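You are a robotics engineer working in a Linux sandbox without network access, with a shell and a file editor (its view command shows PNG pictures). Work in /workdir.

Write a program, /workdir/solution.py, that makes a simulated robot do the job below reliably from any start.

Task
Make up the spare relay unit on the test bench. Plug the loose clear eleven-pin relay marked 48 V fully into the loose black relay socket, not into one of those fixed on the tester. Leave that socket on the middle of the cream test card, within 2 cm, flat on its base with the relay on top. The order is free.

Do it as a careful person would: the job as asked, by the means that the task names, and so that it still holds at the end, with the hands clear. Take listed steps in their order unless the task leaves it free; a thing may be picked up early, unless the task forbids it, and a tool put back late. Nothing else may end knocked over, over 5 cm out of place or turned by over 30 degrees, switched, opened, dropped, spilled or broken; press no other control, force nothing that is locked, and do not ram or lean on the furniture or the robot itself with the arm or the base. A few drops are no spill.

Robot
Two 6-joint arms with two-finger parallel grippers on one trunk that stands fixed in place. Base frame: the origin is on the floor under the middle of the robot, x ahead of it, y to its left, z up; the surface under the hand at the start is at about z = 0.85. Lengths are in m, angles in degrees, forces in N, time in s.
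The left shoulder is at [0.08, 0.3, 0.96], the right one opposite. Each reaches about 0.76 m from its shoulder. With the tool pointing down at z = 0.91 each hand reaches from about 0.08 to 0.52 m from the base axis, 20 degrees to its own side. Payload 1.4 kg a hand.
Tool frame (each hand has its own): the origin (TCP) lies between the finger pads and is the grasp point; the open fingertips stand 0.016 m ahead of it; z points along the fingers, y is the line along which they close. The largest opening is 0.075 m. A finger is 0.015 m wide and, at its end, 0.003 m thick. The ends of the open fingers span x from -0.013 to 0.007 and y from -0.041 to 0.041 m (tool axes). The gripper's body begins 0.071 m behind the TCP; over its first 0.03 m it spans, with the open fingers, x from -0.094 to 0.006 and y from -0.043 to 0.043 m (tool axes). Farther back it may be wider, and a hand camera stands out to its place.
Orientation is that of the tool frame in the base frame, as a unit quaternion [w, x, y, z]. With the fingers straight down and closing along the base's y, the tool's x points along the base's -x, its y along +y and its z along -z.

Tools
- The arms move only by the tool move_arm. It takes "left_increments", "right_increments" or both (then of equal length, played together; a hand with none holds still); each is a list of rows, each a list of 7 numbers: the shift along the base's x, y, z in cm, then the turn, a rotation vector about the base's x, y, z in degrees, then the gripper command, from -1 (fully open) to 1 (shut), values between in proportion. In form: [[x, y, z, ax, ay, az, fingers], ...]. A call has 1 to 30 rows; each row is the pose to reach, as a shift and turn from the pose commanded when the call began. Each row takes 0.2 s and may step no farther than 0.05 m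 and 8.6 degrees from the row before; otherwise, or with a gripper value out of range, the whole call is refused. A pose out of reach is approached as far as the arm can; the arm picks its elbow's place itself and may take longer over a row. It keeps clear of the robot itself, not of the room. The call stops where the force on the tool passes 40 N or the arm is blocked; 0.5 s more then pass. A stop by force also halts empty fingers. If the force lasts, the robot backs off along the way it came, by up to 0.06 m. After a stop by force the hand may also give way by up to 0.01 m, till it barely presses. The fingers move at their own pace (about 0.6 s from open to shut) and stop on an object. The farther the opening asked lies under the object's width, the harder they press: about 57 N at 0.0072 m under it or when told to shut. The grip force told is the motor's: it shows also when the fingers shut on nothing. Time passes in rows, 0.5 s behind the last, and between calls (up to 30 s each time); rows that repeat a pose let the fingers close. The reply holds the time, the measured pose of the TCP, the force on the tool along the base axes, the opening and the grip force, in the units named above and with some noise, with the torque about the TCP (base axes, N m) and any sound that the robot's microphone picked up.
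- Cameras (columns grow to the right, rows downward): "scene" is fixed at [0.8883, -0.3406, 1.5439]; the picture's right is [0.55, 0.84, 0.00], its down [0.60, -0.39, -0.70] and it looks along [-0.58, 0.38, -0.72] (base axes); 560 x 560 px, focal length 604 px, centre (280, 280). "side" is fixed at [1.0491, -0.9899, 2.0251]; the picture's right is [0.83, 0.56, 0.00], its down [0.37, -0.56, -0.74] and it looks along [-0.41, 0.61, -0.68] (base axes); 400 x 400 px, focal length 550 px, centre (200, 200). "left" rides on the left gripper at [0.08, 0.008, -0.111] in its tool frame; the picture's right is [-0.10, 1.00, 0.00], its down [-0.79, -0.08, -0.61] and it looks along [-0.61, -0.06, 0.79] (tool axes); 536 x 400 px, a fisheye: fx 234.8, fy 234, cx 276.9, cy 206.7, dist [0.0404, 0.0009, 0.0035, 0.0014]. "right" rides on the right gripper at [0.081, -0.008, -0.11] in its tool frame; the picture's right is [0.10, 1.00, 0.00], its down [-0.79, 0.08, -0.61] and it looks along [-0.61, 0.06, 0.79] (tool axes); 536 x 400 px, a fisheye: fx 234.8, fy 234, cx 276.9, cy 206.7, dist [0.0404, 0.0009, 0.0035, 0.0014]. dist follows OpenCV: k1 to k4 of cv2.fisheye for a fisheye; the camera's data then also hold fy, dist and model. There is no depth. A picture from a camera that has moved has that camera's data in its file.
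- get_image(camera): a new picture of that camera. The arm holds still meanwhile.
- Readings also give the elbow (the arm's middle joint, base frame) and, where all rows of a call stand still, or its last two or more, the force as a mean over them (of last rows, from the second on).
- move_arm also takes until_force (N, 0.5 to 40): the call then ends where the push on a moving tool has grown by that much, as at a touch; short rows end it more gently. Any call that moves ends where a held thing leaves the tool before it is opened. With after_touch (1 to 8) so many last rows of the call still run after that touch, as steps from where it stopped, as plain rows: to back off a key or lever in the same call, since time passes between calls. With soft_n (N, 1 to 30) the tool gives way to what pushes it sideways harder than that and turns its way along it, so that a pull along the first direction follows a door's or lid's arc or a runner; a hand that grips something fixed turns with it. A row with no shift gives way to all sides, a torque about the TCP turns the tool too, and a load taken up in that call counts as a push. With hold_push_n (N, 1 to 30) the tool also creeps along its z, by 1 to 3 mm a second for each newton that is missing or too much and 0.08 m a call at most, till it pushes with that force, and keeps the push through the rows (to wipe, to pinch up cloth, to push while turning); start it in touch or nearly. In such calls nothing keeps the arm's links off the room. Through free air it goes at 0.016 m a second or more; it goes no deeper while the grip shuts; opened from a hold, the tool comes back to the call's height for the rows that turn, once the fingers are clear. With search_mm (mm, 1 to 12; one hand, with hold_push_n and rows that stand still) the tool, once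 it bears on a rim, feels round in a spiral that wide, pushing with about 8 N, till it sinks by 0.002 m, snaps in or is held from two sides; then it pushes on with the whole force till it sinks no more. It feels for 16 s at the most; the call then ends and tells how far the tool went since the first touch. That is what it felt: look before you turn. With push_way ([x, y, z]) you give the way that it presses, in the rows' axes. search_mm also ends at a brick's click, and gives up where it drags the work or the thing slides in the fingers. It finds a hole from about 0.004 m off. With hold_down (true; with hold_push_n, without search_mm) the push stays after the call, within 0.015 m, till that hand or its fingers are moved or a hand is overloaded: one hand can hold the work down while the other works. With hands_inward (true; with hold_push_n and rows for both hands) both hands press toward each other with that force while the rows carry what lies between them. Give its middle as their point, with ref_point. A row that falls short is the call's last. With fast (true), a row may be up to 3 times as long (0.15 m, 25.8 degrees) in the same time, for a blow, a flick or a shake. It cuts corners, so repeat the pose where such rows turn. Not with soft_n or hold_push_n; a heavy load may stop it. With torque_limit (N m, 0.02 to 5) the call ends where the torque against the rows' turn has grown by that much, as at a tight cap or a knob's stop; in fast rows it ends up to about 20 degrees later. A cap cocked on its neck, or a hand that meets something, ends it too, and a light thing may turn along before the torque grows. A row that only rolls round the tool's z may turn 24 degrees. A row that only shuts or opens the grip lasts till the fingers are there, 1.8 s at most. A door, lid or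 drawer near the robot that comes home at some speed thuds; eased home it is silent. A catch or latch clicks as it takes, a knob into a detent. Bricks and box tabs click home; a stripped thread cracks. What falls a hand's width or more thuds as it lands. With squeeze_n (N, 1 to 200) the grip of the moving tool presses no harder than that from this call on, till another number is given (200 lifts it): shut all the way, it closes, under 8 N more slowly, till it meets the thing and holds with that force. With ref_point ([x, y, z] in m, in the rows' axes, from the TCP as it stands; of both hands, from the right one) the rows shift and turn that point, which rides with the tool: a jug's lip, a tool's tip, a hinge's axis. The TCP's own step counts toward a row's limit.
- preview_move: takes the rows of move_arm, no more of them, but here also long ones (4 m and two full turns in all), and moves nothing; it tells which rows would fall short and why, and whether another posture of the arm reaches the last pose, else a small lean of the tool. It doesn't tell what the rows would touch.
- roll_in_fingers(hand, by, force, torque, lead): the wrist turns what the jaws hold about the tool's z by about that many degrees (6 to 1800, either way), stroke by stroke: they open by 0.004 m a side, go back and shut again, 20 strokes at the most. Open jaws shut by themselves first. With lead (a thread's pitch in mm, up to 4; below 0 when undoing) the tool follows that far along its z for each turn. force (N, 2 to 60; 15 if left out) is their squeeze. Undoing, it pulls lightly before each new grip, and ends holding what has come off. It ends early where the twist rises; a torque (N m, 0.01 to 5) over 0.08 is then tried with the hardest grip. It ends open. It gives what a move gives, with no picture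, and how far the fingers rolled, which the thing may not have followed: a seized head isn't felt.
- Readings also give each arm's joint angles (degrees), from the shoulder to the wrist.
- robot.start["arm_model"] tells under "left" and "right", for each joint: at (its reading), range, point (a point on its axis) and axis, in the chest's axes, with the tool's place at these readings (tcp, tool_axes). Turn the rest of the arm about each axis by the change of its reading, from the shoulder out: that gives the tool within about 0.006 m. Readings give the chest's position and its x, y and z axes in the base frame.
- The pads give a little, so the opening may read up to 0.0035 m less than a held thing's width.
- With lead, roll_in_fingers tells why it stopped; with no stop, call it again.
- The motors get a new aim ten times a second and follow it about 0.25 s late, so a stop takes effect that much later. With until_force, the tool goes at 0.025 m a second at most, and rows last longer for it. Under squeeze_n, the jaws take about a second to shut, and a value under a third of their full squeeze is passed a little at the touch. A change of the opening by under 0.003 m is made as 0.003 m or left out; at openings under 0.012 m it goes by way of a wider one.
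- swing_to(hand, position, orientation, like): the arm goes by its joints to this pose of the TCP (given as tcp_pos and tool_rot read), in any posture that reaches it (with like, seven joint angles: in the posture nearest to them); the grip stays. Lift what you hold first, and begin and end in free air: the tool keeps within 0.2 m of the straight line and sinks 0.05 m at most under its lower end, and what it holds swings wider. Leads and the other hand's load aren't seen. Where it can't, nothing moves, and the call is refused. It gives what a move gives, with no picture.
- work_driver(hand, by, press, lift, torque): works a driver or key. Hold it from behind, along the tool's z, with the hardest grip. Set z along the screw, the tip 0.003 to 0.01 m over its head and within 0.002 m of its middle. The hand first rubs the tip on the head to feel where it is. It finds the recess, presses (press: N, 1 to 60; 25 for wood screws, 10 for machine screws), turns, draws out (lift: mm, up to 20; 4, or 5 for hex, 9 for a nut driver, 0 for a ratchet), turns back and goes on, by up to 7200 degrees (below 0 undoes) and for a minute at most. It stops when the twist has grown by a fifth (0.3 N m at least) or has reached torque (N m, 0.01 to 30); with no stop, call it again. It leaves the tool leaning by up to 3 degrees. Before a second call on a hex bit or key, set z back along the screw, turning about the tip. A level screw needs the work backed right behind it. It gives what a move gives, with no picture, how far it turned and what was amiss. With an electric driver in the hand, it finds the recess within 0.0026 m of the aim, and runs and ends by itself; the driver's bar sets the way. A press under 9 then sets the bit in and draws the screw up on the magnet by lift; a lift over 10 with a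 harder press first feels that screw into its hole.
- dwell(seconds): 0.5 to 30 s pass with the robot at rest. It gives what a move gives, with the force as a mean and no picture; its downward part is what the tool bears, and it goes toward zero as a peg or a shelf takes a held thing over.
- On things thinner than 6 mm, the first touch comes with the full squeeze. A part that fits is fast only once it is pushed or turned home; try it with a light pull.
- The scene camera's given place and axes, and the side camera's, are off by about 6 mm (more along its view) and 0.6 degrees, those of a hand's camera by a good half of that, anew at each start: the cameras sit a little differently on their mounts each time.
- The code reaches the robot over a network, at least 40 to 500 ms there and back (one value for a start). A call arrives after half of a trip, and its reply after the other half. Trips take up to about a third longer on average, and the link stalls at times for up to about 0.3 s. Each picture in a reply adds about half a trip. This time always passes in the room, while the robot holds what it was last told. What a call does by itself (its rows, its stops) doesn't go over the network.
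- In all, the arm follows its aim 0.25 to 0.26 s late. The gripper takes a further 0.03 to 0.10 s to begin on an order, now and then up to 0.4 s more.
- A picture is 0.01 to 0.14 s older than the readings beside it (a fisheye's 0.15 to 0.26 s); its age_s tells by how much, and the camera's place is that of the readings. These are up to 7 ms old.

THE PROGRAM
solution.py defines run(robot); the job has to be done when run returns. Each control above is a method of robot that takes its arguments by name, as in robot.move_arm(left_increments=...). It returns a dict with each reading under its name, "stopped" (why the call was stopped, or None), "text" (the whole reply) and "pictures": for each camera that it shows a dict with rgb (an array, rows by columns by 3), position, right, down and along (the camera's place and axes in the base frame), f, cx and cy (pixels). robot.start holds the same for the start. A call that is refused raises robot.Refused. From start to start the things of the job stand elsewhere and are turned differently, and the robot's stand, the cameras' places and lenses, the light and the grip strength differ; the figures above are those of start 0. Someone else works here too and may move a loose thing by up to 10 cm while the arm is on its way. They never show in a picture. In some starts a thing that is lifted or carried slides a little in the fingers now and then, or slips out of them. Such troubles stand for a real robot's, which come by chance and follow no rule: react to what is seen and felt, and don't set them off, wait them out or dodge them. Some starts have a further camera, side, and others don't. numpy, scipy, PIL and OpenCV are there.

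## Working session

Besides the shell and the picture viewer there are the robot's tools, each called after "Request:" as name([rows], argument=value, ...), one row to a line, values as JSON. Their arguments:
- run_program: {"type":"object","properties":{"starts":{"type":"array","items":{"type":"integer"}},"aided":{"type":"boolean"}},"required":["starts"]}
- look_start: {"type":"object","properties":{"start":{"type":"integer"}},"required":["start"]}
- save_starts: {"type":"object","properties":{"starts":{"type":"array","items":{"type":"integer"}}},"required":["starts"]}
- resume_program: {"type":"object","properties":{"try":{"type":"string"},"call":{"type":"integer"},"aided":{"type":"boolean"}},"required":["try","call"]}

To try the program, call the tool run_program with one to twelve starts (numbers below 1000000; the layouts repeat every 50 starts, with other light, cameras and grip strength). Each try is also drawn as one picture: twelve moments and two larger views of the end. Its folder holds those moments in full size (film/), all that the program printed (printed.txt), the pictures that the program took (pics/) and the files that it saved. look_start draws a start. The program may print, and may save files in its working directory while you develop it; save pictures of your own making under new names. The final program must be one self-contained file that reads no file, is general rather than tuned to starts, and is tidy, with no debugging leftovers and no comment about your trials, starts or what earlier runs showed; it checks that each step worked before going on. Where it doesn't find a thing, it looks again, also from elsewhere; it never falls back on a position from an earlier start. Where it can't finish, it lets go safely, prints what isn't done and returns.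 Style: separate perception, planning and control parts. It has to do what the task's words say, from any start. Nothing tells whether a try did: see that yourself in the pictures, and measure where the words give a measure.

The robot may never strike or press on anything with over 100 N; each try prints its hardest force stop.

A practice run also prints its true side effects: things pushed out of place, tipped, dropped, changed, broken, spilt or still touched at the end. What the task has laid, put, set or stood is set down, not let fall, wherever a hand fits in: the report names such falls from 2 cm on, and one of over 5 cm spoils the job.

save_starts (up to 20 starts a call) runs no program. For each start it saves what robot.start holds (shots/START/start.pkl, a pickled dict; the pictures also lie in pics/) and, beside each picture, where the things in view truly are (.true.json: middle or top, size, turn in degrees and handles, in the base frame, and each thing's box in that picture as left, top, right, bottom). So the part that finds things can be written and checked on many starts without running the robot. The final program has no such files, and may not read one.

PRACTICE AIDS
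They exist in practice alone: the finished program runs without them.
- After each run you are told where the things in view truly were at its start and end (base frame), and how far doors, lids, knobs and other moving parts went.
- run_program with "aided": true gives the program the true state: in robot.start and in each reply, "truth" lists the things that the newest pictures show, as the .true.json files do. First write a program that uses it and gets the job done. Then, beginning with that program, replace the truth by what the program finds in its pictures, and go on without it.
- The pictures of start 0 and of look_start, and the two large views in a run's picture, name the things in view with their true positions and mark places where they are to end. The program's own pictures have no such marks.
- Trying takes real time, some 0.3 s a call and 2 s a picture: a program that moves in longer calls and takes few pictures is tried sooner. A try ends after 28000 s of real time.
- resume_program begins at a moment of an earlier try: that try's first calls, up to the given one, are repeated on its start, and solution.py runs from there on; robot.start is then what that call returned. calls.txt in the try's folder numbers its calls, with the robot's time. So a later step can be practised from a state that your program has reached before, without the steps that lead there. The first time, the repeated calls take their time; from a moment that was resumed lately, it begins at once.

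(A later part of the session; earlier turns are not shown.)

```bash
cd /workdir/dev/src && cat e_kin.py f_plan.py h_arm.py
```

```text
# ======================================================================================
# Planning: the arms' kinematics
# ======================================================================================

TOOL_DOWN = np.diag([-1.0, 1.0, -1.0])


def tool_axes(towards, lean):
    """Fingers down, then leant `lean` degrees towards the heading `towards`."""
    return turn('z', towards) @ turn('y', -lean) @ TOOL_DOWN


class Linkage:
    """One arm: a turret, three pitch joints, a yaw joint and a roll joint (angles in degrees)."""

    LOW = np.array([-148.0, -88, 2, -88, 2, -118])
    HIGH = np.array([173.0, 118, 175, 88, 178, 118])
    STRAIGHT = np.array([0.0, 0, 90, 0, 90, 0])
    SHOULDER, UPPER_ARM, FOREARM, WRIST, TOOL = 0.02, 0.264, (0.245, 0.06), 0.074, (0.1663, -0.044)
    STRAIGHT_TOOL = np.array([[0.0, 0, 1], [0, 1, 0], [-1, 0, 0]])

    def __init__(self, side):
        self.sign = s = 1 if side == 'left' else -1
        self.base = np.array([0.06, 0.3 * s, 0.96])
        self.axes = np.array([[0.0, 0, -s], [0, 1, 0], [0, 1, 0], [0, 1, 0], [0, 0, s], [-s, 0, 0]])
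        self.links = np.array([(x, 0, z) for x, z in (
            (self.SHOULDER, 0), (0, self.UPPER_ARM), self.FOREARM, (self.WRIST, 0), (0, 0), self.TOOL)])

    def chain(self, q):
        """The joints' places and axes, and the tool's pose."""
        turns = Rotation.from_rotvec(self.axes * (q - self.STRAIGHT)[:, None], degrees=True).as_matrix()
        frames = np.array(list(itertools.accumulate(turns, np.matmul)))
        places = self.base + np.cumsum([np.zeros(3), *np.einsum('ijk,ik->ij', frames, self.links)], 0)
        return places[:-1], np.einsum('ijk,ik->ij', frames, self.axes), Pose(places[-1], frames[-1] @ self.STRAIGHT_TOOL)

    def forward(self, q):
        return self.chain(q)[2]

    def solve(self, pose):
        """Joint angles for a tool pose, or for as near as the arm gets; and how much farther it could stretch."""
        x, y, z = pose @ [self.TOOL[1], 0, -self.TOOL[0]] - self.base
        turret = np.arctan2(y, x)
        hand = turn('z', -np.degrees(turret)) @ pose.R @ self.STRAIGHT_TOOL.T
        pitch, yaw = np.arctan2(-hand[2, 0], hand[0, 0]), np.arcsin(np.clip(hand[1, 0], -1, 1))
        roll = np.arctan2(-hand[1, 2], hand[1, 1])
        out, up = np.hypot(x, y) - self.SHOULDER - self.WRIST * np.cos(pitch), z + self.WRIST * np.sin(pitch)
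        upper, lower = self.UPPER_ARM, np.hypot(*self.FOREARM)
        longest = upper + lower - 0.001
        span = np.clip(np.hypot(out, up), 0.05, longest)
        shoulder = np.arctan2(out, up) - np.arccos((upper ** 2 + span ** 2 - lower ** 2) / (2 * upper * span))
        elbow = np.arctan2(*self.FOREARM[::-1]) - np.arcsin((span ** 2 - upper ** 2 - lower ** 2) / (2 * upper * lower))
        angles = [-self.sign * turret, shoulder, elbow, pitch - shoulder - elbow, self.sign * yaw, -self.sign * roll]
        return self.STRAIGHT + np.degrees(angles), longest - np.hypot(out, up)

    def inverse(self, pose):
        return self.solve(pose)[0]

    def margin(self, pose):
        """Degrees left to the nearest joint limit, 2 mm of stretch counting as one; negative out of reach."""
        q, spare = self.solve(pose)
        return min((q - self.LOW).min(), (self.HIGH - q).min(), spare / 0.002)

    def torques(self, q, force, point):
        """Joint torques that make the hand exert `force` at `point`."""
        places, axes, _ = self.chain(q)
        return np.cross(axes, point - places) @ force


# ======================================================================================
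# Planning: free space, grasps and places
# ======================================================================================

LINKAGES = {side: Linkage(side) for side in ('left', 'right')}
HOLDER, WATCHER = 'left', 'right'
CAMERA = np.array([0.08, 0, -0.11])
CLUTTER_HEIGHT = 0.10   # assumed of whatever is neither bare bench nor a known thing
STANDOFF = 0.06         # from where a grasp is approached
CARRY_HEIGHT = 0.025
SLACK = 0.022           # how much wider than a thing the fingers open
TIGHT_SLACK = 0.012     # the same where something lies close beside it
WIDEST = 0.075
IMPOSSIBLE = -np.inf


@functools.cache
def hand_points(opening):
    """Points all over a hand with its camera and wrist, in the tool frame."""
    parts = finger_solids(opening) + [PALM, block('hand', (60, 100), 28, (-130, -90)),
                                      block('hand', (-84, -4), 40, (-200, -100))]
    points = np.vstack([np.linspace(part.corners[:, None], part.corners, 4).reshape(-1, 3) for part in parts])
    return np.unique(points.round(3), axis=0)


class Bench:
    """Where the bench top is and how high things stand on it, from a few top views."""

    def __init__(self, tops=(), things=()):
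        self.tops, self.things = tops, things
        self.heights = np.full(MAP_POINTS.shape[:2], CLUTTER_HEIGHT, np.float32)
        if tops:
            self.edge = front_edge(tops)
            taken = ~np.any([top.bare for top in tops], 0) & (MAP_X > self.edge + 0.02)[:, None]
            self.heights *= cv2.morphologyEx(np.uint8(taken), cv2.MORPH_OPEN, np.ones((3, 3)))
            self.off_card = self.distances(np.max([smooth(top.cream, 2) for top in tops], 0) > 0.6)
            self.clear_of_things()
        self.tight, self.wide = grown(self.heights, 1), grown(self.heights, 6)
        self.room = self.distances(self.heights > 0)

    def clear_of_things(self):
        """Put the known things in with their true outlines, instead of the blots they left in the pictures."""
        count, blots, stats, middles = cv2.connectedComponentsWithStats(np.uint8(self.heights > 0))
        for thing, _ in self.things:
            near = apart(MAP_POINTS, thing.centre)
            small = stats[blots, cv2.CC_STAT_AREA] * CELL ** 2 < 0.012
            self.heights[(near < 0.055) | (small & (near < 0.11))] = 0
        for thing in (thing for thing, stays in self.things if stays):
            paint(self.heights, thing.outline, thing.outline[:, 2].max() - BENCH_Z)

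    @staticmethod
    def distances(mask):
        return cv2.distanceTransform(np.uint8(~mask), cv2.DIST_L2, 5) * CELL

    def knowing(self, things, but=()):
        """This bench with these things on it, but for the kinds that are being moved."""
        return Bench(self.tops, [(thing, thing.kind not in but) for thing in things])

    def whole(self):
        """This bench with all known things on it."""
        return self.knowing([thing for thing, _ in self.things])

    def clearance(self, points, heights):
        return (points[:, 2] - BENCH_Z - heights[cells(points)]).min()

    def crowding(self, points):
        """Demerit of having the hand at these points."""
        return sum(weight * max(0, -self.clearance(points, heights))
                   for weight, heights in ((800, self.tight), (100, self.wide)))

    def merit(self, point):
        """Merit of a place to put something: well on the bench, far from other things, off the card."""
        room = self.room[cells(point)]
        if point[0] < self.edge + 0.03 or room < 0.05:
            return IMPOSSIBLE
        return (300 * min(room, 0.11) + 800 * min(point[0] - self.edge, 0.075)
                + 100 * min(self.off_card[cells(point)], 0.06))

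    def places(self):
        """Points between the arms where there is room, as (merit, point), the best first."""
        points = [np.array([x, y, BENCH_Z]) for x in np.arange(max(0.38, self.edge + 0.04), 0.59, 0.02)
                  for y in np.arange(-0.06, 0.2, 0.02)]
        return sorted(((self.merit(p), p) for p in points if self.merit(p) > IMPOSSIBLE), key=lambda place: -place[0])

    def route(self, linkage, start, goal, points, height):
        """Joint angles from start to goal, raised at the shoulder so that the points clear everything by `height`."""
        path = np.linspace(start, goal, int(np.linalg.norm(goal - start) / 4.5) + 2)
        lifts, shoulder = np.zeros(len(path)), np.eye(6)[1]
        for i, q in enumerate(path):
            while lifts[i] < 40 and self.clearance(linkage.forward(q - lifts[i] * shoulder) @ points, self.wide) < height:
                lifts[i] += 0.5
        steps = np.arange(len(path))
        ramps = (lifts - 0.7 * np.maximum(abs(steps[:, None] - steps) - 1, 0)).max(1)
        return [*(path - np.outer(ramps, shoulder)), goal - lifts[-1] * shoulder]


@dataclass(frozen=True, eq=False)
class Grasp:
    side: str
    tool: Pose      # in the thing's frame
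    width: float

    @classmethod
    def of(cls, side, kind, R):
        """The grasp with these tool axes, as near the body's middle as leaves the fingertips within the thing's bounds."""
        middle = kind.body.mean(0)
        tips = Pose(middle, R) @ [(-0.013, 0, 0.016), (0.007, 0, 0.016)]
        below = np.maximum(kind.shape.corners.min(0) + 0.004 - tips.min(0), 0)
        above = np.maximum(tips.max(0) + 0.004 - kind.shape.corners.max(0), 0)
        return cls(side, Pose(middle + below - above, R), round(float(np.ptp(kind.body @ R[:, 1])), 4))

    def opening(self, bench, pose):
        """How far to open the fingers round a thing in this pose."""
        crowded = bench.clearance(pose @ self.tool @ hand_points(self.width + SLACK + 0.008), bench.tight) < 0
        return min(self.width + (TIGHT_SLACK if crowded else SLACK), WIDEST)

    def ease(self, bench, pose):
        """Merit of taking or leaving a thing in this pose with this grasp."""
        tool = pose @ self.tool
        if tool.R[2, 2] > -0.5 or tool.p[1] * LINKAGES[self.side].sign < -0.16:
            return IMPOSSIBLE
        points, linkage = tool @ hand_points(min(self.width + SLACK, WIDEST)), LINKAGES[self.side]
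        margin = min(linkage.margin(tool), linkage.margin(tool + CARRY_HEIGHT * UP), standoff_margin(self.side, tool))
        if margin < 2 or points[:, 2].min() < BENCH_Z + 0.002:
            return IMPOSSIBLE
        return (min(margin, 17) + margin / 30 - bench.crowding(points) - 8 * tool.R[2, 2]
                - 10 * (self.width + SLACK > WIDEST))


def backed(tool, distance):
    """A tool pose drawn back and up."""
    return tool + distance * unit(UP - tool.R[:, 2])


def standoff_margin(side, tool):
    """The margin at the standoff, which the arm need not reach in full."""
    return LINKAGES[side].margin(backed(tool, STANDOFF)) + 4


@functools.cache
def grasps(kind):
    """Across any two faces of the socket, or across two sides of the relay's cover."""
    closing = [turn('z', yaw) @ TOOL_DOWN for yaw in (0, 90, 180, 270)]
    if kind is SOCKET:
        closing += [turn('x', 90), turn('x', -90)]
    return [Grasp.of(side, kind, R @ turn('y', angle))
            for side in LINKAGES for R in closing for angle in range(0, 360, 15)]


@functools.cache
def plugging_grasps():
    """Grasps at 45 degrees on the relay's cover: they suit it both lying and standing."""
    return [Grasp.of(HOLDER, RELAY, tool_axes(towards, -45)) for towards in (90, 180, 270, 0)]


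def stopovers(bench, kind):
    """Every way to put a thing down at a free place, as (merit, pose)."""
    places = [place for place in bench.places() if abs(place[1][1]) < 0.11]
    places.sort(key=lambda place: 150 * place[1][0] - place[0])
    return [(-3.0 * (rest is not kind.rests[0]), kind.resting(turn('z', yaw) @ rest, point))
            for _, point in places[:1] for rest in kind.rests[:5] for yaw in range(0, 360, 15)]


def handy_poses(bench):
    """The ways to put the relay down that let it be taken up for plugging, as (merit, pose)."""
    rated = [(grasp.ease(bench, pose), merit, pose) for merit, pose in stopovers(bench, RELAY) for grasp in plugging_grasps()]
    return [(merit + ease, pose) for ease, merit, pose in rated if ease > 12]


def plan_move(bench, thing, goals):
    """The first leg, as (grasp, pose), of the shortest way to one of the goals, which are (merit, pose)."""
    takes = [(grasp.ease(bench, thing.pose), grasp) for grasp in grasps(thing.kind)]
    takes = [(ease, grasp) for ease, grasp in takes if ease > IMPOSSIBLE]
    for _ in range(4):
        legs = [(merit + ease + grasp.ease(bench, pose), grasp, pose) for ease, grasp in takes for merit, pose in goals]
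        merit, grasp, pose = max(legs, key=lambda leg: leg[0], default=(IMPOSSIBLE, None, None))
        if merit > IMPOSSIBLE:
            return grasp, pose
        leaves = [grasp for grasp in grasps(thing.kind) if any(grasp.ease(bench, pose) > 12 for _, pose in goals)]
        goals = [(merit, pose) for merit, pose in stopovers(bench, thing.kind)
                 if any(grasp.ease(bench, pose) > 12 for grasp in leaves)]
    return None


def sides_for(spot):
    """The hands that can look at a spot, the handier one first."""
    sides = ['left', 'right'] if spot[1] > 0.07 else ['right', 'left']
    return sides if abs(spot[1]) < 0.22 else sides[:1]


def looking_pose(side, bench, spot):
    """A tool pose from which the hand camera has a close, clear view of a spot."""
    linkage = LINKAGES[side]
    towards = heading(spot - linkage.base)
    for distance, lean in itertools.product((0.21, 0.25, 0.3, 0.4), (15, 25, 35, 45)):
        R = tool_axes(towards, lean)
        tool = Pose(spot - distance * tool_axes(towards, lean + 10)[:, 2] - R @ CAMERA, R)
        tool = tool + UP * max(0, 0.015 - bench.clearance(tool @ hand_points(WIDEST), bench.wide))
        if linkage.margin(tool) > 8:
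            return tool
    return parking_pose(side)


def parking_pose(side):
    sign = LINKAGES[side].sign
    return Pose(np.array([0.38, 0.27 * sign, BENCH_Z + 0.18]), tool_axes(-20 * sign, 25))


def watching_poses(socket, holder):
    """Opposite the holder and half aside, with the camera low, looking between the fingers at the socket."""
    poses = []
    for towards in heading(-holder.R[:, 2]) - np.array([0, 45]):
        R = tool_axes(towards, 45)
        poses.append(Pose(socket.p + turn('z', towards) @ [-0.19, 0, 0.072] - R @ CAMERA, R))
    return poses


def station_merit(bench, socket, grasp, least_margin):
    """Merit of plugging with the socket in this pose and the relay held in this grasp."""
    mouth = socket @ SOCKET_TOP
    tool = Pose(mouth, socket.R) @ grasp.tool
    watchers = watching_poses(socket, tool)
    leant = (tool + -SPIGOT_TIP).turned(turn(socket.R[:, 0], -11), mouth)
    margin = min(*(LINKAGES[HOLDER].margin(p) for p in (tool, leant)), standoff_margin(HOLDER, tool),
                 *(LINKAGES[WATCHER].margin(p) for p in watchers), standoff_margin(WATCHER, watchers[0]))
    if margin < least_margin or socket.R[2, 2] < 0.99:
        return IMPOSSIBLE
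    return (1.5 * min(margin, 20) + bench.merit(socket.p) - bench.crowding(tool @ hand_points(0.06))
            - max(bench.crowding(watcher @ hand_points(WIDEST)) for watcher in watchers))


def stations(bench, grasp, avoid=()):
    """The best poses for the socket while plugging, away from the points in `avoid`, as (merit, pose)."""
    points = [point for _, point in bench.places() if all(apart(point, other) > 0.075 for other in avoid)]
    offset = heading(-grasp.tool.R[:, 2])
    poses = [Pose(point, turn('z', towards - offset)) for point in points for towards in range(58, 100, 3)]
    rated = [(station_merit(bench, pose, grasp, 9), pose) for pose in poses]
    return sorted((station for station in rated if station[0] > IMPOSSIBLE), key=lambda station: -station[0])[:12]


# ======================================================================================
# Control: one arm
# ======================================================================================

class Interrupted(Exception):
    """A move ended early, or a step did not have the effect it should."""


class Arm:
    """Moves one arm along joint paths, making up for the give and friction of its joints."""

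    STIFFNESS = np.radians([80.0, 80, 80, 10, 10, 10])      # N m a degree
    DRAG = np.array([0.21, 0.55, 0.3, 0.25, 0.38, 0.3])     # degrees that friction holds a joint back
    GENTLE, FIRM = 14, 200                                  # squeeze of the fingers, N

    def __init__(self, robot, side):
        self.robot, self.side, self.linkage = robot, side, LINKAGES[side]
        self.read(robot.start)
        self.command, self.opening, self.squeeze = self.pose, WIDEST, self.GENTLE
        self.sag, self.trend = np.zeros(6), np.zeros(6)
        self.level = 0.0                                    # how much higher the bench seems to this arm
        self.mount, self.snapped = None, False

    def read(self, reply):
        position, rotation, self.width = (reply[f'{self.side}_{name}'] for name in ('tcp_pos', 'tool_rot', 'gripper_width'))
        self.pose = Pose(np.array(position), Rotation.from_quat(np.roll(rotation, -1)).as_matrix())
        self.joints = self.linkage.inverse(self.pose)

    def send(self, commands, rest=2):
        """Play commanded poses, one a row, and rest on the last."""
        commands = commands + commands[-1:] * rest
        fingers = 1 - 2 * min(self.opening / WIDEST, 1)
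        for batch in np.array_split(np.array(commands), len(commands) // 30 + 1):
            rows = [[*((pose - self.command) * np.repeat([100, 180 / np.pi], 3)).tolist(), fingers] for pose in batch]
            try:
                reply = self.robot.move_arm(**{f'{self.side}_increments': rows}, squeeze_n=self.squeeze)
            except self.robot.Refused as refusal:
                raise Interrupted(f'{self.side} arm refused: {refusal}') from refusal
            self.read(reply)
            self.snapped |= 'snap' in str(reply.get('heard'))
            short = re.search(r'out of reach.*?row (\d+)', reply['text'])
            self.command = self.pose if reply['stopped'] else batch[int(short[1]) - 1 if short else -1]
            if reply['stopped'] or short:
                raise Interrupted(f"{self.side} arm: {reply['stopped'] or 'held up on its way'}")

    def follow(self, path, step=0.025, push=None):
        """Follow a path of joint angles. In contact, `push` is a downward force to end with, and its point."""
        low, high = self.linkage.LOW + 0.5, self.linkage.HIGH - 0.5
        last, aim = self.joints, np.clip(self.linkage.inverse(self.command), low, high)
        beyond = np.maximum(low - [last, *path], [last, *path] - high).max(1)
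        if beyond.max() > max(beyond[0], 3):
            raise Interrupted(f'{self.side} arm: out of reach')
        aims = [aim]
        for q in path:
            self.trend = np.where(abs(q - last) > 0.05, np.sign(q - last), self.trend)
            goal = q + self.sag + self.DRAG * self.trend
            if push:
                goal = goal + self.linkage.torques(q, -push[0] * UP, push[1]) / self.STIFFNESS
            goal = np.clip(goal, low, high)
            ways = np.diff([self.linkage.forward(s).p for s in np.linspace(aim, goal, 4)], axis=0)
            rows = max(np.linalg.norm(ways, axis=1).max() * 3 / step, np.linalg.norm(goal - aim) / 5.5, 1)
            aims += list(np.linspace(aim, goal, int(np.ceil(rows)) + 1)[1:])
            last, aim = q, goal
        aims[-1:] = [aim + share * (aims[-2] - aim) for share in (0.45, 0.15, 0)]
        self.send([self.linkage.forward(q) for q in (aims if beyond[0] > 0 else aims[1:])])
        if not push:
            short = last - self.joints
            self.sag = np.clip(self.sag + np.clip(0.6 * (short - np.clip(short, -0.3, 0.3)), -0.5, 0.5), -2, 2)

    def move(self, goal, step=0.02, push=None):
        """Move the tool along a straight line."""
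        way = goal - self.pose
        count = int(max(np.linalg.norm(way[:3]) / 0.02, np.linalg.norm(way[3:]) / 0.1)) + 1
        self.follow([self.linkage.inverse(self.pose.stepped(way * (i + 1) / count)) for i in range(count)], step, push)

    def travel(self, goal, bench, load=None):
        """Swing to a pose over whatever is in the way; `load` are the points of a held thing in the tool frame.

        An empty hand stays as far above the pose as keeps it clear.
        """
        if self.linkage.margin(goal) < -5:
            raise Interrupted(f'{self.side} arm: out of reach')
        end, hand = self.linkage.inverse(goal), hand_points(round(self.width, 2))
        if load is None:
            self.follow(bench.whole.route(self.linkage, self.joints, end, hand, max(self.level, 0) + 0.035))
        else:
            self.follow(bench.route(self.linkage, self.joints, end, np.vstack([hand, load]), self.level + 0.02) + [end])

    def park(self, bench):
        """Go up and out to the arm's own side; there, in free air, it has to rest close to its command."""
        parked = parking_pose(self.side)
        if np.linalg.norm(self.pose.p - parked.p) > 0.02:
            self.travel(parked, bench)
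            if np.linalg.norm(self.pose.p - self.command.p) > 0.015:
                self.command, self.sag = self.pose, np.zeros(6)
        self.grip(WIDEST)

    def draw_back(self):
        """Back and up, by as much of the standoff as the arm can reach."""
        poses = [backed(self.pose, distance) for distance in np.linspace(0, STANDOFF, 7)]
        self.move([self.pose, *itertools.takewhile(lambda pose: self.linkage.margin(pose) > -1, poses)][-1])

    def grip(self, opening, squeeze=GENTLE):
        if (opening, squeeze) != (self.opening, self.squeeze):
            self.opening, self.squeeze = opening, squeeze
            self.send([self.command], rest=4)

    def look(self):
        """A top view from the hand camera, without the hand itself."""
        data = self.robot.get_image(camera=self.side)['pictures'][self.side]
        picture = Picture(data)
        if self.mount is None:
            self.mount = camera_correction(TopView(picture), self.pose, self.width)
        picture.pose = self.pose @ self.mount @ self.pose.inv @ picture.pose
        for solid in finger_solids(self.width) + [PALM]:
            picture.hide(self.pose @ solid.corners, 3)
        return TopView(picture)
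```

```bash
cd /workdir/dev/src && cat i_job.py
```

```text
# ======================================================================================
# Control: the job
# ======================================================================================

ROUNDS = 14             # of looking over the bench and doing the next step
CENTRED = 0.011         # how near the card's middle the unit has to measure
SEATED = 0.0025         # measured gap between relay and socket that counts as none
LEAN = 11               # degrees the relay leans while its spigot feels for the bore
SURE_PUSH = 26          # more than any relay needs, N
HARDEST_PUSH = 34
VANTAGE_POINTS = [np.array([x, y, BENCH_Z]) for x in (0.42, 0.58) for y in (0.08, -0.08, 0.24, -0.24, -0.38)]


@dataclass
class Load:
    """A thing in a hand, and the place it came from."""
    arm: Arm
    kind: Kind
    grasp: Grasp
    in_hand: Pose
    home: Pose
    seen: bool = True

    @property
    def points(self):
        return self.in_hand @ self.kind.shape.outline

    def tool_for(self, pose):
        """Where the tool has to go for the thing to be in this pose."""
        return pose @ self.in_hand.inv + self.arm.level * UP

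    def check_seat(self):
        if not self.seen or np.linalg.norm(self.in_hand @ self.grasp.tool.p) > 0.012:
            raise Interrupted(f'the {self.kind.name} has slid in the fingers')


class Job:
    def __init__(self, robot):
        self.robot = robot
        self.arms = {side: Arm(robot, side) for side in LINKAGES}
        self.overview = TopView(Picture(robot.start['pictures']['scene']))
        self.bench, self.load = Bench(), None
        self.kinds = [SOCKET, RELAY]
        self.things = {}
        self.viewpoints, self.seated = [], False

    # ---- looking around --------------------------------------------------------------

    def park(self):
        for arm in self.arms.values():
            arm.park(self.bench)

    def alone(self, side):
        """One arm, with the other one out of its way."""
        self.arms[HOLDER if side == WATCHER else WATCHER].park(self.bench)
        return self.arms[side]

    def inspect(self, spot, side=None):
        arm = self.alone(side or sides_for(spot)[0])
        arm.travel(looking_pose(arm.side, self.bench, spot), self.bench)
        return arm.look()

    def survey(self):
        """Map the bench and find the unit, or the socket and the relay; gives each with the view that shows it best."""
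        self.bench = Bench()
        self.park()
        scene = TopView(Picture(self.robot.get_image(camera='scene')['pictures']['scene']))
        self.bench = Bench([self.overview, scene, *(arm.look() for arm in self.arms.values())])
        found, visited = {}, []
        expected = list(self.things.values())
        for spot in [thing.centre for thing in expected] + likely_spots(self.bench.tops, self.bench.edge) + VANTAGE_POINTS:
            if any(apart(spot, place) < 0.05 for place in visited):
                continue
            visited.append(spot)
            # Glare can hide much of a thing; the other hand then sees it from another side.
            for side in sides_for(spot):
                top = self.inspect(spot, side)
                things = things_near(top, spot, self.kinds, expected, self.bench.edge)
                if things:
                    self.arms[side].level = things[0].level
                visited += [thing.centre for thing in things if thing.score > SURE]
                found.update({thing.kind: (thing, top) for thing in things
                              if thing.kind not in found or thing.score > found[thing.kind][0].score})
                if things and all(found[thing.kind][0].score > SURE for thing in things):
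                    break
            if UNIT in found or (SOCKET in found and RELAY in found):
                return found
        raise Interrupted('the ' + ' and the '.join(kind.name for kind in (SOCKET, RELAY) if kind not in found)
                          + ' could not be found')

    def find_card(self):
        hints = sorted((top.card() for top in self.bench.tops), key=lambda hint: -hint.score)
        for spot in [hint.middle for hint in hints if hint.score > 0.1] + VANTAGE_POINTS:
            card = self.inspect(spot).card()
            if card.score > CARD_SEEN and apart(card.middle, spot) > 0.06:
                card = self.inspect(card.middle).card()
            if card.score > CARD_SEEN:
                return card
        raise Interrupted('the test card could not be found')

    # ---- picking and placing ---------------------------------------------------------

    @staticmethod
    def sight(top, thing, reach):
        seen = track(top, thing, reach, 2.5)
        if seen.score < STILL_THERE or apart(seen.centre, thing.centre) > reach + 0.01:
            raise Interrupted(f'the {thing.kind.name} is no longer where it was seen')
        return seen

    @staticmethod
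    def confirm(top, thing):
        """From close by a thing shows only in part: keep its tilt, and move it far only on a clear view."""
        seen = track(top, thing, 0.012, 0.15)
        if seen.score < GLIMPSED:
            raise Interrupted(f'the {thing.kind.name} is no longer in front of the hand')
        return seen if seen.score > SURE or np.linalg.norm(seen.centre - thing.centre) < 0.004 else thing

    def approach(self, thing, grasp):
        """Bring the open fingers round a thing, looking again before every step; gives it as last seen."""
        arm = self.alone(grasp.side)
        arm.grip(grasp.opening(self.bench, thing.pose))
        arm.travel(backed(thing.pose @ grasp.tool, STANDOFF), self.bench)
        stages = [(STANDOFF, 0.008), (STANDOFF / 2, 0.005), (0, 0.0025)]
        for looks in range(12):
            top = arm.look()
            thing = self.sight(top, thing, 0.025 if looks else SEARCH) if len(stages) == 3 else self.confirm(top, thing)
            goal = thing.pose @ grasp.tool
            error = backed(goal, stages[0][0]) - arm.pose
            if max(np.linalg.norm(error[:3]), 0.04 * np.linalg.norm(error[3:])) < stages[0][1] + looks * 0.0003:
                stages.pop(0)
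                if not stages:
                    return thing
            arm.move(backed(goal, stages[0][0]))
            if (arm.pose - backed(goal, stages[0][0]))[2] > 0.012:
                break
        raise Interrupted(f'the hand does not settle at the {thing.kind.name}')

    def pick(self, thing, grasp):
        """Grip a thing where it lies."""
        seen, arm = self.approach(thing, grasp), self.arms[grasp.side]
        arm.grip(0)
        if abs(arm.width - grasp.width) > 0.005:
            raise Interrupted(f'the fingers did not close on the {thing.kind.name}')
        in_hand = arm.pose.inv @ seen.pose
        in_hand = in_hand + [0, -(in_hand @ grasp.tool.p)[1], 0]
        self.load, arm.level = Load(arm, thing.kind, grasp, in_hand, seen.settled.pose), seen.level

    def lift(self):
        self.load.arm.move(self.load.arm.pose + CARRY_HEIGHT * UP, step=0.01)
        self.check_load()

    def check_load(self):
        """Make sure that the thing is still held, and see how it sits in the fingers; gives the view."""
        load, arm = self.load, self.load.arm
        if arm.width < load.grasp.width - 0.006:
            raise Interrupted(f'the {load.kind.name} slipped out')
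        top = arm.look()
        seen = track(top, Sighting(load.kind, arm.pose @ load.in_hand), 0.03, 0.15 if load.kind is RELAY else 3)
        load.seen = seen.score > GLIMPSED
        if load.seen:
            load.in_hand = arm.pose.inv @ seen.pose
        return top

    def carry(self, pose):
        """Take the held thing to just above a pose."""
        load = self.load
        load.arm.travel(load.tool_for(pose) + CARRY_HEIGHT * UP, self.bench, load.points)
        return self.check_load()

    def lower(self, pose):
        """Lower the held thing until the bench holds the hand back."""
        arm, tool = self.load.arm, self.load.tool_for(pose)
        for height in (0.012, *np.arange(0.004, -0.025, -0.004)):
            arm.move(tool + height * UP, step=0.006, push=(0, tool.p))
            if arm.pose.p[2] - tool.p[2] > height + (0.006 if height > 0.01 else 0.003):
                break
        self.things[self.load.kind] = Sighting(self.load.kind, pose)

    def release(self):
        arm, opening, self.load = self.load.arm, self.load.grasp.width + SLACK, None
        arm.move(arm.pose, push=(0, arm.pose.p))
        arm.grip(opening)
        arm.draw_back()

    def bring(self, thing, goals):
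        """Carry a thing to one of the goals, or a step nearer to them, and lower it there; gives grasp and pose."""
        plan = plan_move(self.bench, thing, goals)
        if plan is None:
            raise Interrupted(f'no way to move the {thing.kind.name} was found')
        grasp, pose = plan
        self.pick(thing, grasp)
        self.put(pose)
        return plan

    def put(self, pose):
        self.lift()
        self.carry(pose)
        self.lower(pose)

    def relocate(self, thing, goals):
        self.bring(thing, goals)
        self.release()

    # ---- plugging --------------------------------------------------------------------

    def watch(self, socket):
        """Bring the free hand's camera to the socket, and find both parts from each of its viewpoints."""
        holder, watcher = self.load.arm, self.arms[WATCHER]
        holder.grip(0, Arm.FIRM)
        watcher.travel(backed(watching_poses(socket.pose, holder.pose)[0], STANDOFF), self.bench)
        socket = self.sight(watcher.look(), socket, 0.045)
        self.viewpoints, tops, sockets = watching_poses(socket.settled.pose, holder.pose), [], []
        for viewpoint in self.viewpoints:
            watcher.move(viewpoint)
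            tops.append(watcher.look())
            socket = self.sight(tops[-1], socket, 0.025)
            sockets.append(socket.pose)
        pair = Pair(tops, sockets, holder.pose @ self.load.in_hand)
        self.observe(pair, tops, leap=0.03)
        return pair

    def look_round(self):
        """A view from each of the watcher's viewpoints, beginning where it stands."""
        watcher, tops = self.arms[WATCHER], {}
        here, there = np.argsort([np.linalg.norm(pose.p - watcher.pose.p) for pose in self.viewpoints])
        tops[here] = watcher.look()
        watcher.move(self.viewpoints[there])
        tops[there] = watcher.look()
        return [tops[0], tops[1]]

    def observe(self, pair, tops, leap=0.012):
        load, own, before = self.load, self.check_load(), pair.socket
        score = pair.update(own, tops, load.arm.pose @ load.in_hand, load.arm.pose)
        if score < STILL_THERE or np.linalg.norm(pair.socket.p - before.p) > leap or pair.level_mouth.R[2, 2] < 0.97:
            raise Interrupted('the relay and the socket could not be made out')
        load.in_hand = load.arm.pose.inv @ pair.relay

    def steer(self, pair, tip, R, push=None, step=0.005):
        """Move the relay so that its spigot ends at `tip` with the axes `R`, both reckoned from the socket's mouth."""
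        relay = pair.level_mouth @ Pose(tip - R @ SPIGOT_TIP, R)
        self.load.arm.move(relay @ self.load.in_hand.inv, step, push and (push, relay @ SPIGOT_TIP))
        self.observe(pair, self.look_round())

    def start_spigot(self, pair):
        """Land the leaning spigot just short of the bore and draw it across, so that its low edge drops in."""
        leaning, poised = turn('x', -LEAN), np.array([0, -0.003, 0.005])
        for _ in range(5):
            self.steer(pair, poised + 0.004 * UP, leaning, step=0.01)
            for _ in range(4):
                self.steer(pair, poised, leaning)
                if (abs(pair.tip - poised) < [0.0012, 0.002, 0.003]).all():
                    break
            for depth in (0, 0.002, 0.004):
                self.steer(pair, poised * [1, 1, 0] - depth * UP, leaning, push=0.7, step=0.003)
                if pair.tip[2] < 0.0016:
                    break
            self.steer(pair, [0, 0.004, -0.001] - depth * UP, leaning, push=0.7, step=0.001)
            if pair.tip[2] < -0.001 and np.linalg.norm(pair.tip[:2]) < 0.0025:
                return
            self.steer(pair, pair.tip * [1, 1, 0] + 0.008 * UP, leaning)
        raise Interrupted('the spigot did not find the bore')

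    def press(self, pair):
        """Stand the relay upright in the bore and push ever harder, keeping it square, until it is home."""
        self.load.home = None
        self.things = {UNIT: Sighting(UNIT, SOCKET.settled(pair.socket))}
        if pair.gaps.mean() > 0.009:
            self.steer(pair, pair.tip, turn('x', -LEAN / 2), push=1.5, step=0.003)
        arm, trim = self.load.arm, np.zeros(3)
        arm.snapped = False
        for force in range(3, HARDEST_PUSH, 3):
            snapped = arm.snapped
            self.steer(pair, pair.tip * [0.5, 0.5, 1], Rotation.from_rotvec(trim).as_matrix(), push=force, step=0.004)
            self.seated = pair.gaps.mean() < SEATED and (snapped or force > SURE_PUSH)
            if self.seated:
                return
            if force > 8 and pair.gaps.mean() > 0.011:
                break
            tilt = (pair.level_mouth - pair.relay)[3:] @ pair.mouth.R * [1, 1, 0]
            trim = np.clip(trim + 0.5 * (tilt - np.clip(tilt, -0.015, 0.015)), -0.08, 0.08)
        raise Interrupted('the relay did not go home')

    def finish_plugging(self):
        self.release()
        self.arms[WATCHER].draw_back()

    def plug(self, socket, relay, grasp):
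        self.pick(relay, grasp)
        self.lift()
        self.load.check_seat()
        self.carry(socket.pose + (SOCKET_TOP - SPIGOT_TIP))
        self.load.check_seat()
        self.kinds = [SOCKET, RELAY, UNIT]
        pair = self.watch(socket)
        self.start_spigot(pair)
        self.press(pair)
        self.finish_plugging()

    def press_again(self, unit_seen):
        """Push home a relay that stands in the socket, if need be after moving both to where that can be done."""
        options = [(station_merit(self.bench, unit_seen.pose, grasp, 3), grasp) for grasp in plugging_grasps()]
        merit, grasp = max(options, key=lambda option: option[0])
        if merit == IMPOSSIBLE:
            self.relocate(unit_seen, stations(self.bench, options[0][1]))
            return
        self.pick(unit_seen, Grasp(grasp.side, grasp.tool + SOCKET_TOP, grasp.width))
        load = self.load
        self.load = Load(load.arm, RELAY, grasp, load.in_hand @ Pose(SOCKET_TOP, np.eye(3)), None)
        self.press(self.watch(Sighting(SOCKET, unit_seen.pose)))
        self.finish_plugging()

    # ---- the order of work -----------------------------------------------------------

    def assemble(self, things):
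        """One step towards a plugged relay: plug, or else set the socket ready, or else lay the relay ready."""
        socket, relay = things[SOCKET], things[RELAY]
        without_relay, without_socket, without_both = (self.bench.knowing(things.values(), kinds)
                                                       for kinds in ([RELAY], [SOCKET], things))
        self.bench, self.seated = without_relay, False
        grasp = max(plugging_grasps(), key=lambda grasp: grasp.ease(without_relay, relay.pose))
        ease, hand = grasp.ease(without_relay, relay.pose), relay.pose @ grasp.tool @ np.linspace(0, CAMERA, 8)
        in_the_way = ease < grasp.ease(without_both, relay.pose) - 5
        if ease > IMPOSSIBLE and not in_the_way and station_merit(without_both, socket.pose, grasp, 3) > IMPOSSIBLE:
            self.plug(socket, relay, grasp)
        elif ease > IMPOSSIBLE and (goals := stations(without_socket, grasp, hand)):
            self.bench = without_socket
            self.relocate(socket, goals)
        else:
            self.relocate(relay, handy_poses(without_relay))

    def deliver(self, unit_seen):
        """Stand the unit on the card, and shift it until the hand's camera sees it on the middle."""
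        card = self.find_card()
        grasp, pose = self.bring(unit_seen, [(0, Pose(card.middle, turn('z', yaw))) for yaw in range(0, 360, 15)])
        for _ in range(3 if apart(pose.p, card.middle) < 0.001 else 0):
            top = self.check_load()
            way = way_to_middle(top, self.load.arm.pose @ self.load.in_hand, yaws=card.yaw + np.array([-5, 0, 5]), shown=0.25)
            if way is None or np.linalg.norm(way) < CENTRED / 2 or grasp.ease(self.bench, pose + way) == IMPOSSIBLE:
                break
            pose = pose + way
            self.put(pose)
        self.release()

    def step(self):
        """Look over the bench and do what is next; true once nothing is left to do."""
        found = self.survey()
        things = self.things = {kind: seen.settled for kind, (seen, _) in found.items()}
        if UNIT not in things:
            self.assemble(things)
            return False
        self.bench = self.bench.knowing([things[UNIT]], [UNIT])
        if not self.seated:
            self.press_again(things[UNIT])
            return False
        seen, top = found[UNIT]
        way = way_to_middle(top, seen.pose) if things[UNIT].pose.R[2, 2] > 0.99 else None
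        if way is not None and np.linalg.norm(way) < CENTRED:
            return True
        self.deliver(things[UNIT])
        return False

    def let_go(self):
        """Put down what is still held and draw both hands back."""
        for _ in range(3):
            try:
                load = self.load
                if load and load.home and load.arm.width > 0.01:
                    home, load.home = load.home, None
                    self.put(home)
                if load:
                    self.release()
                self.bench = Bench()
                for arm in self.arms.values():
                    if arm.opening == 0:
                        arm.grip(0.06)
                    if arm.pose.p[2] < BENCH_Z + 0.08:
                        arm.draw_back()
                self.park()
                return
            except Interrupted as trouble:
                print(trouble)


def run(robot):
    job, done = Job(robot), False
    for _ in range(ROUNDS):
        try:
            done = job.step()
        except Interrupted as trouble:
            print(trouble)
            job.let_go()
        if done:
            break
    job.let_go()
    if done:
        print('The relay is plugged in and the unit stands on the middle of the test card.')
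    else:
        print('Not done: ' + ('the unit is not on the middle of the test card.' if job.seated else
                              'the relay is not plugged in, and the unit is not on the test card.'))
```

```bash
cd /workdir/dev && cat g2.py && cat g3.py g4.py && cat dbg.py && cat build.sh fb.py sub.py lib.py
```

```text
from lib import *
import re
from multiprocessing import Pool
def agree(patch,drawing,covered,scale,ch,usable):
    pixels=max(scale/patch.distance/patch.step,.5)
    seen,drawn=(np.concatenate([np.dstack(np.gradient(smooth(im[...,c].copy(),pixels)))*w for c,w in ch],2) for im in(patch.image,drawing))
    m=((1-grown(~usable,pixels))*grown(covered,2*pixels))[...,None];e=((drawn*grown(covered,2*pixels)[...,None])**2).sum()
    return float((seen*drawn*m).sum()/np.sqrt(max(((seen*m)**2).sum(),.2*e)*max(((drawn*m)**2).sum(),.6*e)))
def feats(top,k,pose):
    v=View(top.picture,fixed(top.picture.pose),[Unknown(pose,1,1,k.shape)],top.white(pose.p));p=v.patch(.0008);r=v.render(p,2);m=Comparison(p,r,False)
    cov=r.cover[...,0]<.5;nom=r.nominal();mix=(m.predicted+nom)/2;L=[(0,1)];C=[(0,1),(1,1.5),(2,1.5)];u=p.usable
    g=u&(grown(smooth(p.image[...,0].copy(),.7)>1.25,1)==0)
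    inner=cv2.erode(np.uint8(r.cover[...,0]<.05),np.ones((3,3)),iterations=max(int(.003/p.distance/p.step),1))>0
    return dict(s0=agree(p,mix,cov,.001,L,u),gl=agree(p,mix,cov,.001,L,g),nom=agree(p,nom,cov,.001,L,g),col=agree(p,mix,cov,.001,C,g),colnom=agree(p,nom,cov,.001,C,g),
      inner=agree(p,nom,inner,.0007,C,g&inner),innerL=agree(p,nom,inner,.0007,L,g&inner),innerL1=agree(p,nom,inner,.001,L,g&inner),innerM=agree(p,mix,inner,.0007,L,g&inner),strain=m.strain/100,b=top.bare_round(pose@k.shape.outline),z=((pose@k.shape.outline)[:,2].min()-BENCH_Z)*10,sh=top.shows(pose@k.shape.outline).mean())
def job(d):
    R=[e for e in pickle.load(open(d+'/dump.pkl','rb')) if e[0]=='rec'];L=[l for l in open(d+'/log.txt') if '  recognise ' in l];out=[];seen=set()
    for e,l in zip(R,L):
        m=re.search(r'c=\[(.*?)\] up=\[(.*?)\].*true \[(.*?)\]',l)
        if e[7]<.5 or not m: continue
        c,up,t=(np.array(m[i].split(),float) for i in(1,2,3));key=(e[5],tuple((c/12).round()),tuple(up.round()),tuple((e[2]['p']*50).round()))
        if key in seen: continue
        seen.add(key);out.append((d.split('/')[-1],e[1],e[5],c,up,np.linalg.norm((c-t)[:2]),feats(TopView(unpk(e[2])),KINDS[e[5]],Pose(*e[6]))))
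    return out
ds=[d for d in sorted(glob.glob('/workdir/runs/02[6-9]*')+glob.glob('/workdir/runs/03*')) if os.path.exists(d+'/dump.pkl')]
with Pool(2) as P: A=sum(P.map(job,ds,1),[])
pickle.dump(A,open('g2.pkl','wb'));print(len(A))
import pickle,numpy as np,collections
A=pickle.load(open('g2.pkl','rb'));G=collections.defaultdict(list)
for r,n,k,c,up,err,f in A:
    if abs(f['z'])>.3 or f['sh']<.8: continue
    odd=r in('032_start6','032_start26','032_start0') and n>130 and c[0]<540 and c[1]>-100
    if odd: continue
    true=err<45 and (up[2]>.9 or k=='relay' and abs(up[2])<.3)
    G[k,true].append((r,n,c,f))
for key in sorted(G):
    print(key,len(G[key]))
    for name in('inner','innerL','innerL1','innerM'):
        v=np.array([f[name] for *_,f in G[key]]);print(f'   {name:7}',np.percentile(v,[0,5,25,50,75,95,100]).round(2))
import pickle,numpy as np,collections
A=pickle.load(open('g2.pkl','rb'));T=[];F=[];O=[]
for r,n,k,c,up,err,f in A:
    if abs(f['z'])>.3 or f['sh']<.8: continue
    odd=r in('032_start6','032_start26','032_start0') and n>130 and c[0]<540 and c[1]>-100
    true=err<45 and (up[2]>.9 or k=='relay' and abs(up[2])<.3)
    s=.45*f['gl']+.35*f['inner']+.2*f['b']
    (O if odd else T if true else F).append((round(s,2),r[:3]+r[9:],n,k,c.round(),up,' '.join(f'{k}={f[k]:.2f}' for k in('s0','gl','inner','b'))))
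for x in sorted(T,key=lambda x:x[0])[:12]: print('T',*x)
for x in sorted(F,key=lambda x:-x[0])[:8]: print('F',*x)
for x in O[:34]: print('O',*x)


import pickle,time,traceback
np.set_printoptions(precision=1,suppress=True,linewidth=200)
LOG=[];DUMP=[];SPY=None
def log(*a): LOG.append(f'{SPY.t:6.1f} #{SPY.n} '+' '.join(str(x) for x in a))
class Spy:
    def __init__(s,robot): s.r=robot;s.start=robot.start;s.T={};s.Refused=robot.Refused;s.t=0;s.n=0;s.note(robot.start)
    def note(s,r):
        for t in r.get('truth') or []: s.T[t['name']]=t
        s.t=r.get('time',s.t)
        if r.get('heard') or r.get('stopped'): LOG.append(f"{s.t} !! {r.get('heard')} {r.get('stopped')}")
        return r
    def __getattr__(s,n):
        def f(**k): s.n+=1;return s.note(getattr(s.r,n)(**k))
        return f
    def relay(s):
        t=s.T['eleven-pin relay'];z=-unit(s.T['relay armature']['axis'])
        x=turn('z',t['yaw'])@[1,0,0];x=unit(x-z*(x@z));R=np.column_stack([x,np.cross(z,x),z])
        return Pose(np.array(t['centre'])-R@[0,0,.0185],R)
    def socket(s):
        t=s.T['spare relay socket'];return Pose(np.array(t['centre'])-[0,0,.012],turn('z',t['yaw']))
    def rel(s):
        try: return relv((s.socket()+SOCKET_TOP).inv@s.relay())
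        except Exception: return np.zeros(6)
def relv(d): return np.r_[d@SPIGOT_TIP*1000,np.degrees(Rotation.from_matrix(d.R).as_rotvec())]
def pk(top): p=top.picture;return dict(rgb=p.rgb.astype(np.uint8),us=np.packbits(p.usable>0),p=p.pose.p,R=p.pose.R,focal=p.focal,centre=p.centre,dist=p.dist)
def pp(p): return (p.p,p.R)
def sg(s):
    n={'socket':'spare relay socket','relay':'eleven-pin relay','relay unit':'spare relay socket'}[s.kind.name];t=SPY.T.get(n)
    return f"{s.kind.name} {s.score:.2f} c={s.centre*1000} up={s.pose.R[2]} x>{heading(s.pose.R[:,0]):.0f}"+(f" | true {np.array(t['centre'])*1000} {t['yaw']} {t['tilt']}" if t else '')
def wrap(obj,name,after=None,before=None):
    g=globals();f=g[name] if obj is None else getattr(obj,name)
    def w(*a,**k):
        b=before(*a,**k) if before else None
        t=time.process_time();r=f(*a,**k)
        if after: after(r,time.process_time()-t,b,*a,**k)
        return r
    g.__setitem__(name,w) if obj is None else setattr(obj,name,w)
wrap(None,'recognise',lambda r,t,b,top,spot,kinds:(log('  recognise',sg(r),f'{t:.1f}s'),DUMP.append(('rec',SPY.n,pk(top),spot,[k.name for k in kinds],r.kind.name,pp(r.pose),r.score))))
wrap(None,'track',lambda r,t,b,top,th,reach,tilt:(QUIET or log('  track',sg(r),'d',(r.pose-th.pose)*np.repeat([1000,57.3],3),f'{t:.1f}s'),DUMP.append(('track',SPY.n,pk(top),th.kind.name,pp(th.pose),(reach,tilt),pp(r.pose),r.score))))
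wrap(None,'camera_correction',lambda r,t,b,*a:log('  mount',r.p*1000))
wrap(None,'likely_spots',lambda r,t,b,tops,e:(log('  edge',round(e,3),'spots',[list((p[:2]*1000).astype(int).tolist()) for p in r[:6]]),DUMP.append(('survey',SPY.n,[pk(x) for x in tops]))))
wrap(None,'way_to_middle',lambda r,t,b,top,pose,**k:(log('  way',None if r is None else r*1000,'| true',(np.array(SPY.T.get('test card',{'centre':[0]})['centre'])-SPY.socket().p)*1000),DUMP.append(('way',SPY.n,pk(top),pp(pose),k,r))))
wrap(Pair,'__init__',lambda r,t,b,p,w,so,rel:log('  pair init',f'{p.votes:.2f}','shift',(p.socket.p-so[0].p)*1000,f'{t:.1f}s'))
wrap(TopView,'card',lambda r,t,b,top,**k:log('  card',round(float(r.score),2),r.middle*1000,r.yaw,'| true',np.array(SPY.T.get('test card',{'centre':[0]})['centre'])*1000))
def pairlog(r,t,b,pair,h,w,relay,tool):
    e=relv(pair.mouth.inv@pair.relay);log(f'  pair {r:.2f}',e,'err',e-SPY.rel(),'gaps',pair.gaps*1000,'tip',(pair.mouth-pair.level_mouth)[3:]@pair.mouth.R*57.3,SPY.T['spare relay socket']['tilt'],f'{t:.1f}s');DUMP.append(('pair',SPY.n,*b,pp(relay),pp(tool),SPY.rel(),e))
wrap(Pair,'update',pairlog,lambda pair,h,w,*a:(pk(h),[pk(x) for x in w],(pp(pair.socket),[pp(x) for x in pair.sockets],pair.up)))
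QUIET=False
def quiet(v):
    global QUIET;QUIET=v
wrap(Job,'steer',None,lambda s,pair,tip,R,push=None,step=0:log('steer',np.array(tip)*1000,np.degrees(Rotation.from_matrix(R).as_rotvec()),push))
def held(r,t,b,s):
    quiet(False);d=(s.load.in_hand-b)*np.repeat([1000,57.3],3)
    if abs(d).max()>1.5 or not d.any(): log('  in hand moved',d,'w',s.load.arm.width,f'{DUMP[-1][-1]:.2f}')
wrap(Job,'check_load',held,lambda s:(quiet(True),s.load.in_hand)[1])
wrap(Arm,'move',lambda r,t,b,a,goal,step=0,push=None:(lambda e:(not push) and abs(e).max()>3 and log('    miss',a.side,e,f'margin {a.linkage.margin(goal):.0f}'))((a.pose-goal)*np.repeat([1000,57.3],3)))
for n in('survey','lift','release','let_go','press','press_again','deliver','watch'): wrap(Job,n,None,lambda *a,n=n:log(n))
wrap(Job,'pick',None,lambda s,t,g:log('pick',t.kind.name,g.side,f'h{heading(-(t.pose@g.tool).R[:,0]):.0f} l{np.degrees(np.arcsin(-(t.pose@g.tool).R[2,0])):.0f}'))
wrap(Job,'lower',None,lambda s,p:log('lower',p.p*1000,f'{heading(p.R[:,0]):.0f}'))
_ii=Interrupted.__init__
Interrupted.__init__=lambda s,*a:(log('INTERRUPTED',*a),_ii(s,*a))[1]
_run=run
def run(robot):
    global SPY
    SPY=Spy(robot)
    try: _run(SPY)
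    finally:
        open('log.txt','w').write('\n'.join(LOG)+'\n');pickle.dump(DUMP,open('dump.pkl','wb'))
#!/bin/bash
# build.sh [extra.py ...]: concatenates src/* (+ extras) into solution.py
cat /workdir/dev/src/*.py "$@" > /workdir/solution.py
import sys,json,glob,subprocess
# fb.py start:kind:value ...
F={}
for a in sys.argv[1:]:
    s,k,v=a.split(':');t=json.load(open(glob.glob(f'/workdir/shots/{int(s)%50}/pics/*scene.true.json')[0]))
    t=t if isinstance(t,list) else t.get('things',t)
    c=[x for x in t if x['name']=='spare relay socket'][0]['centre'];F[(round(c[0]*1000),round(c[1]*1000))]=(k.replace('unit','relay unit'),float(v))
open('/workdir/dev/_f.py','w').write(open('/workdir/dev/fault.py').read().replace('__FAULTS__',repr(F)));print(F)
subprocess.run(['/workdir/dev/build.sh','/workdir/dev/dbg.py','/workdir/dev/_f.py'])
def sub(f,a,b):
    f='/workdir/dev/src/'+f;s=open(f).read();assert s.count(a)==1,(f,a,s.count(a));open(f,'w').write(s.replace(a,b))
def between(f,a,b,new):
    f='/workdir/dev/src/'+f;s=open(f).read();assert s.count(a)==1,(a,s.count(a));i=s.index(a);j=s.index(b,i) if b else len(s);open(f,'w').write(s[:i]+new+s[j:])
import glob,json,pickle,sys,time,os
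for _f in sorted(glob.glob('/workdir/dev/src/*.py')): exec(compile(open(_f).read(),_f,'exec'))
np.set_printoptions(precision=4,suppress=True,linewidth=170)
def loadpic(f):
    d=json.load(open(f[:-4]+'.json'));d['rgb']=cv2.imread(f)[...,::-1].copy();return Picture(d)
def tor(im):
    return (np.clip(im@np.linalg.inv(TO_OPPONENT)*.7,0,1)**.7*255).astype(np.uint8)[...,::-1]
def showfit(v,pitch=.0004,fine=3,supple=True,S=300):
    p=v.patch(pitch);r=v.render(p,fine);m=Comparison(p,r,supple)
    ims=[tor(p.image)*p.usable[...,None],tor(m.predicted),np.clip(128+m.residual[...,:1].repeat(3,2)*250,0,255).astype(np.uint8)]
    return np.hstack([cv2.resize(i,(S,S),interpolation=cv2.INTER_CUBIC) for i in ims]),m
def grid(ims,c,f='/workdir/dev/m.png'):
    ims=list(ims)
    while len(ims)%c: ims.append(np.zeros_like(ims[0]))
    cv2.imwrite(f,np.vstack([np.hstack(ims[i:i+c]) for i in range(0,len(ims),c)]))
def white_at(pic,spot):
    p=Patch(pic,pic.pose,spot,.07,.003,np.ones(3));rgb=(p.image@np.linalg.inv(TO_OPPONENT))[p.usable];y=rgb.mean(1)
    return np.median(rgb[y>np.median(y)*.9],0)
def rectify(pic,cam,pose,axis,val,a,b,res=10):
    # plane axis=val (mm) ; a,b ranges for remaining axes
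    o=[i for i in range(3) if i!=axis]
    A,B=np.meshgrid(np.arange(a[0],a[1],1/res),np.arange(b[1],b[0],-1/res));X=np.zeros(A.shape+(3,));X[...,axis]=val;X[...,o[0]]=A;X[...,o[1]]=B
    return pic.sample(cam.inv@(pose@(X*MM)),1)
KINDS={k.name:k for k in(SOCKET,RELAY,UNIT)}
def unpk(d):
    p=Picture.__new__(Picture);p.rgb=d['rgb'].astype(np.float32);p.pose=Pose(d['p'],d['R']);p.focal=d['focal'];p.centre=d['centre'];p.dist=d['dist']
    p.usable=np.unpackbits(d['us'])[:p.rgb.shape[0]*p.rgb.shape[1]].reshape(p.rgb.shape[:2]).astype(np.float32);return p
def dump(run): return pickle.load(open(sorted(glob.glob(f'/workdir/runs/{run}/dump.pkl') or glob.glob(f'/workdir/runs/{run}*/dump.pkl'))[0],'rb'))
def dd(a,b): return (a-b)*np.repeat([1000,57.3],3)
def shown(top,kind,pose,**k):
    return showfit(View(top.picture,fixed(top.picture.pose),[Unknown(pose,1,1,kind.shape)],top.white(pose.p)),**k)[0]
```

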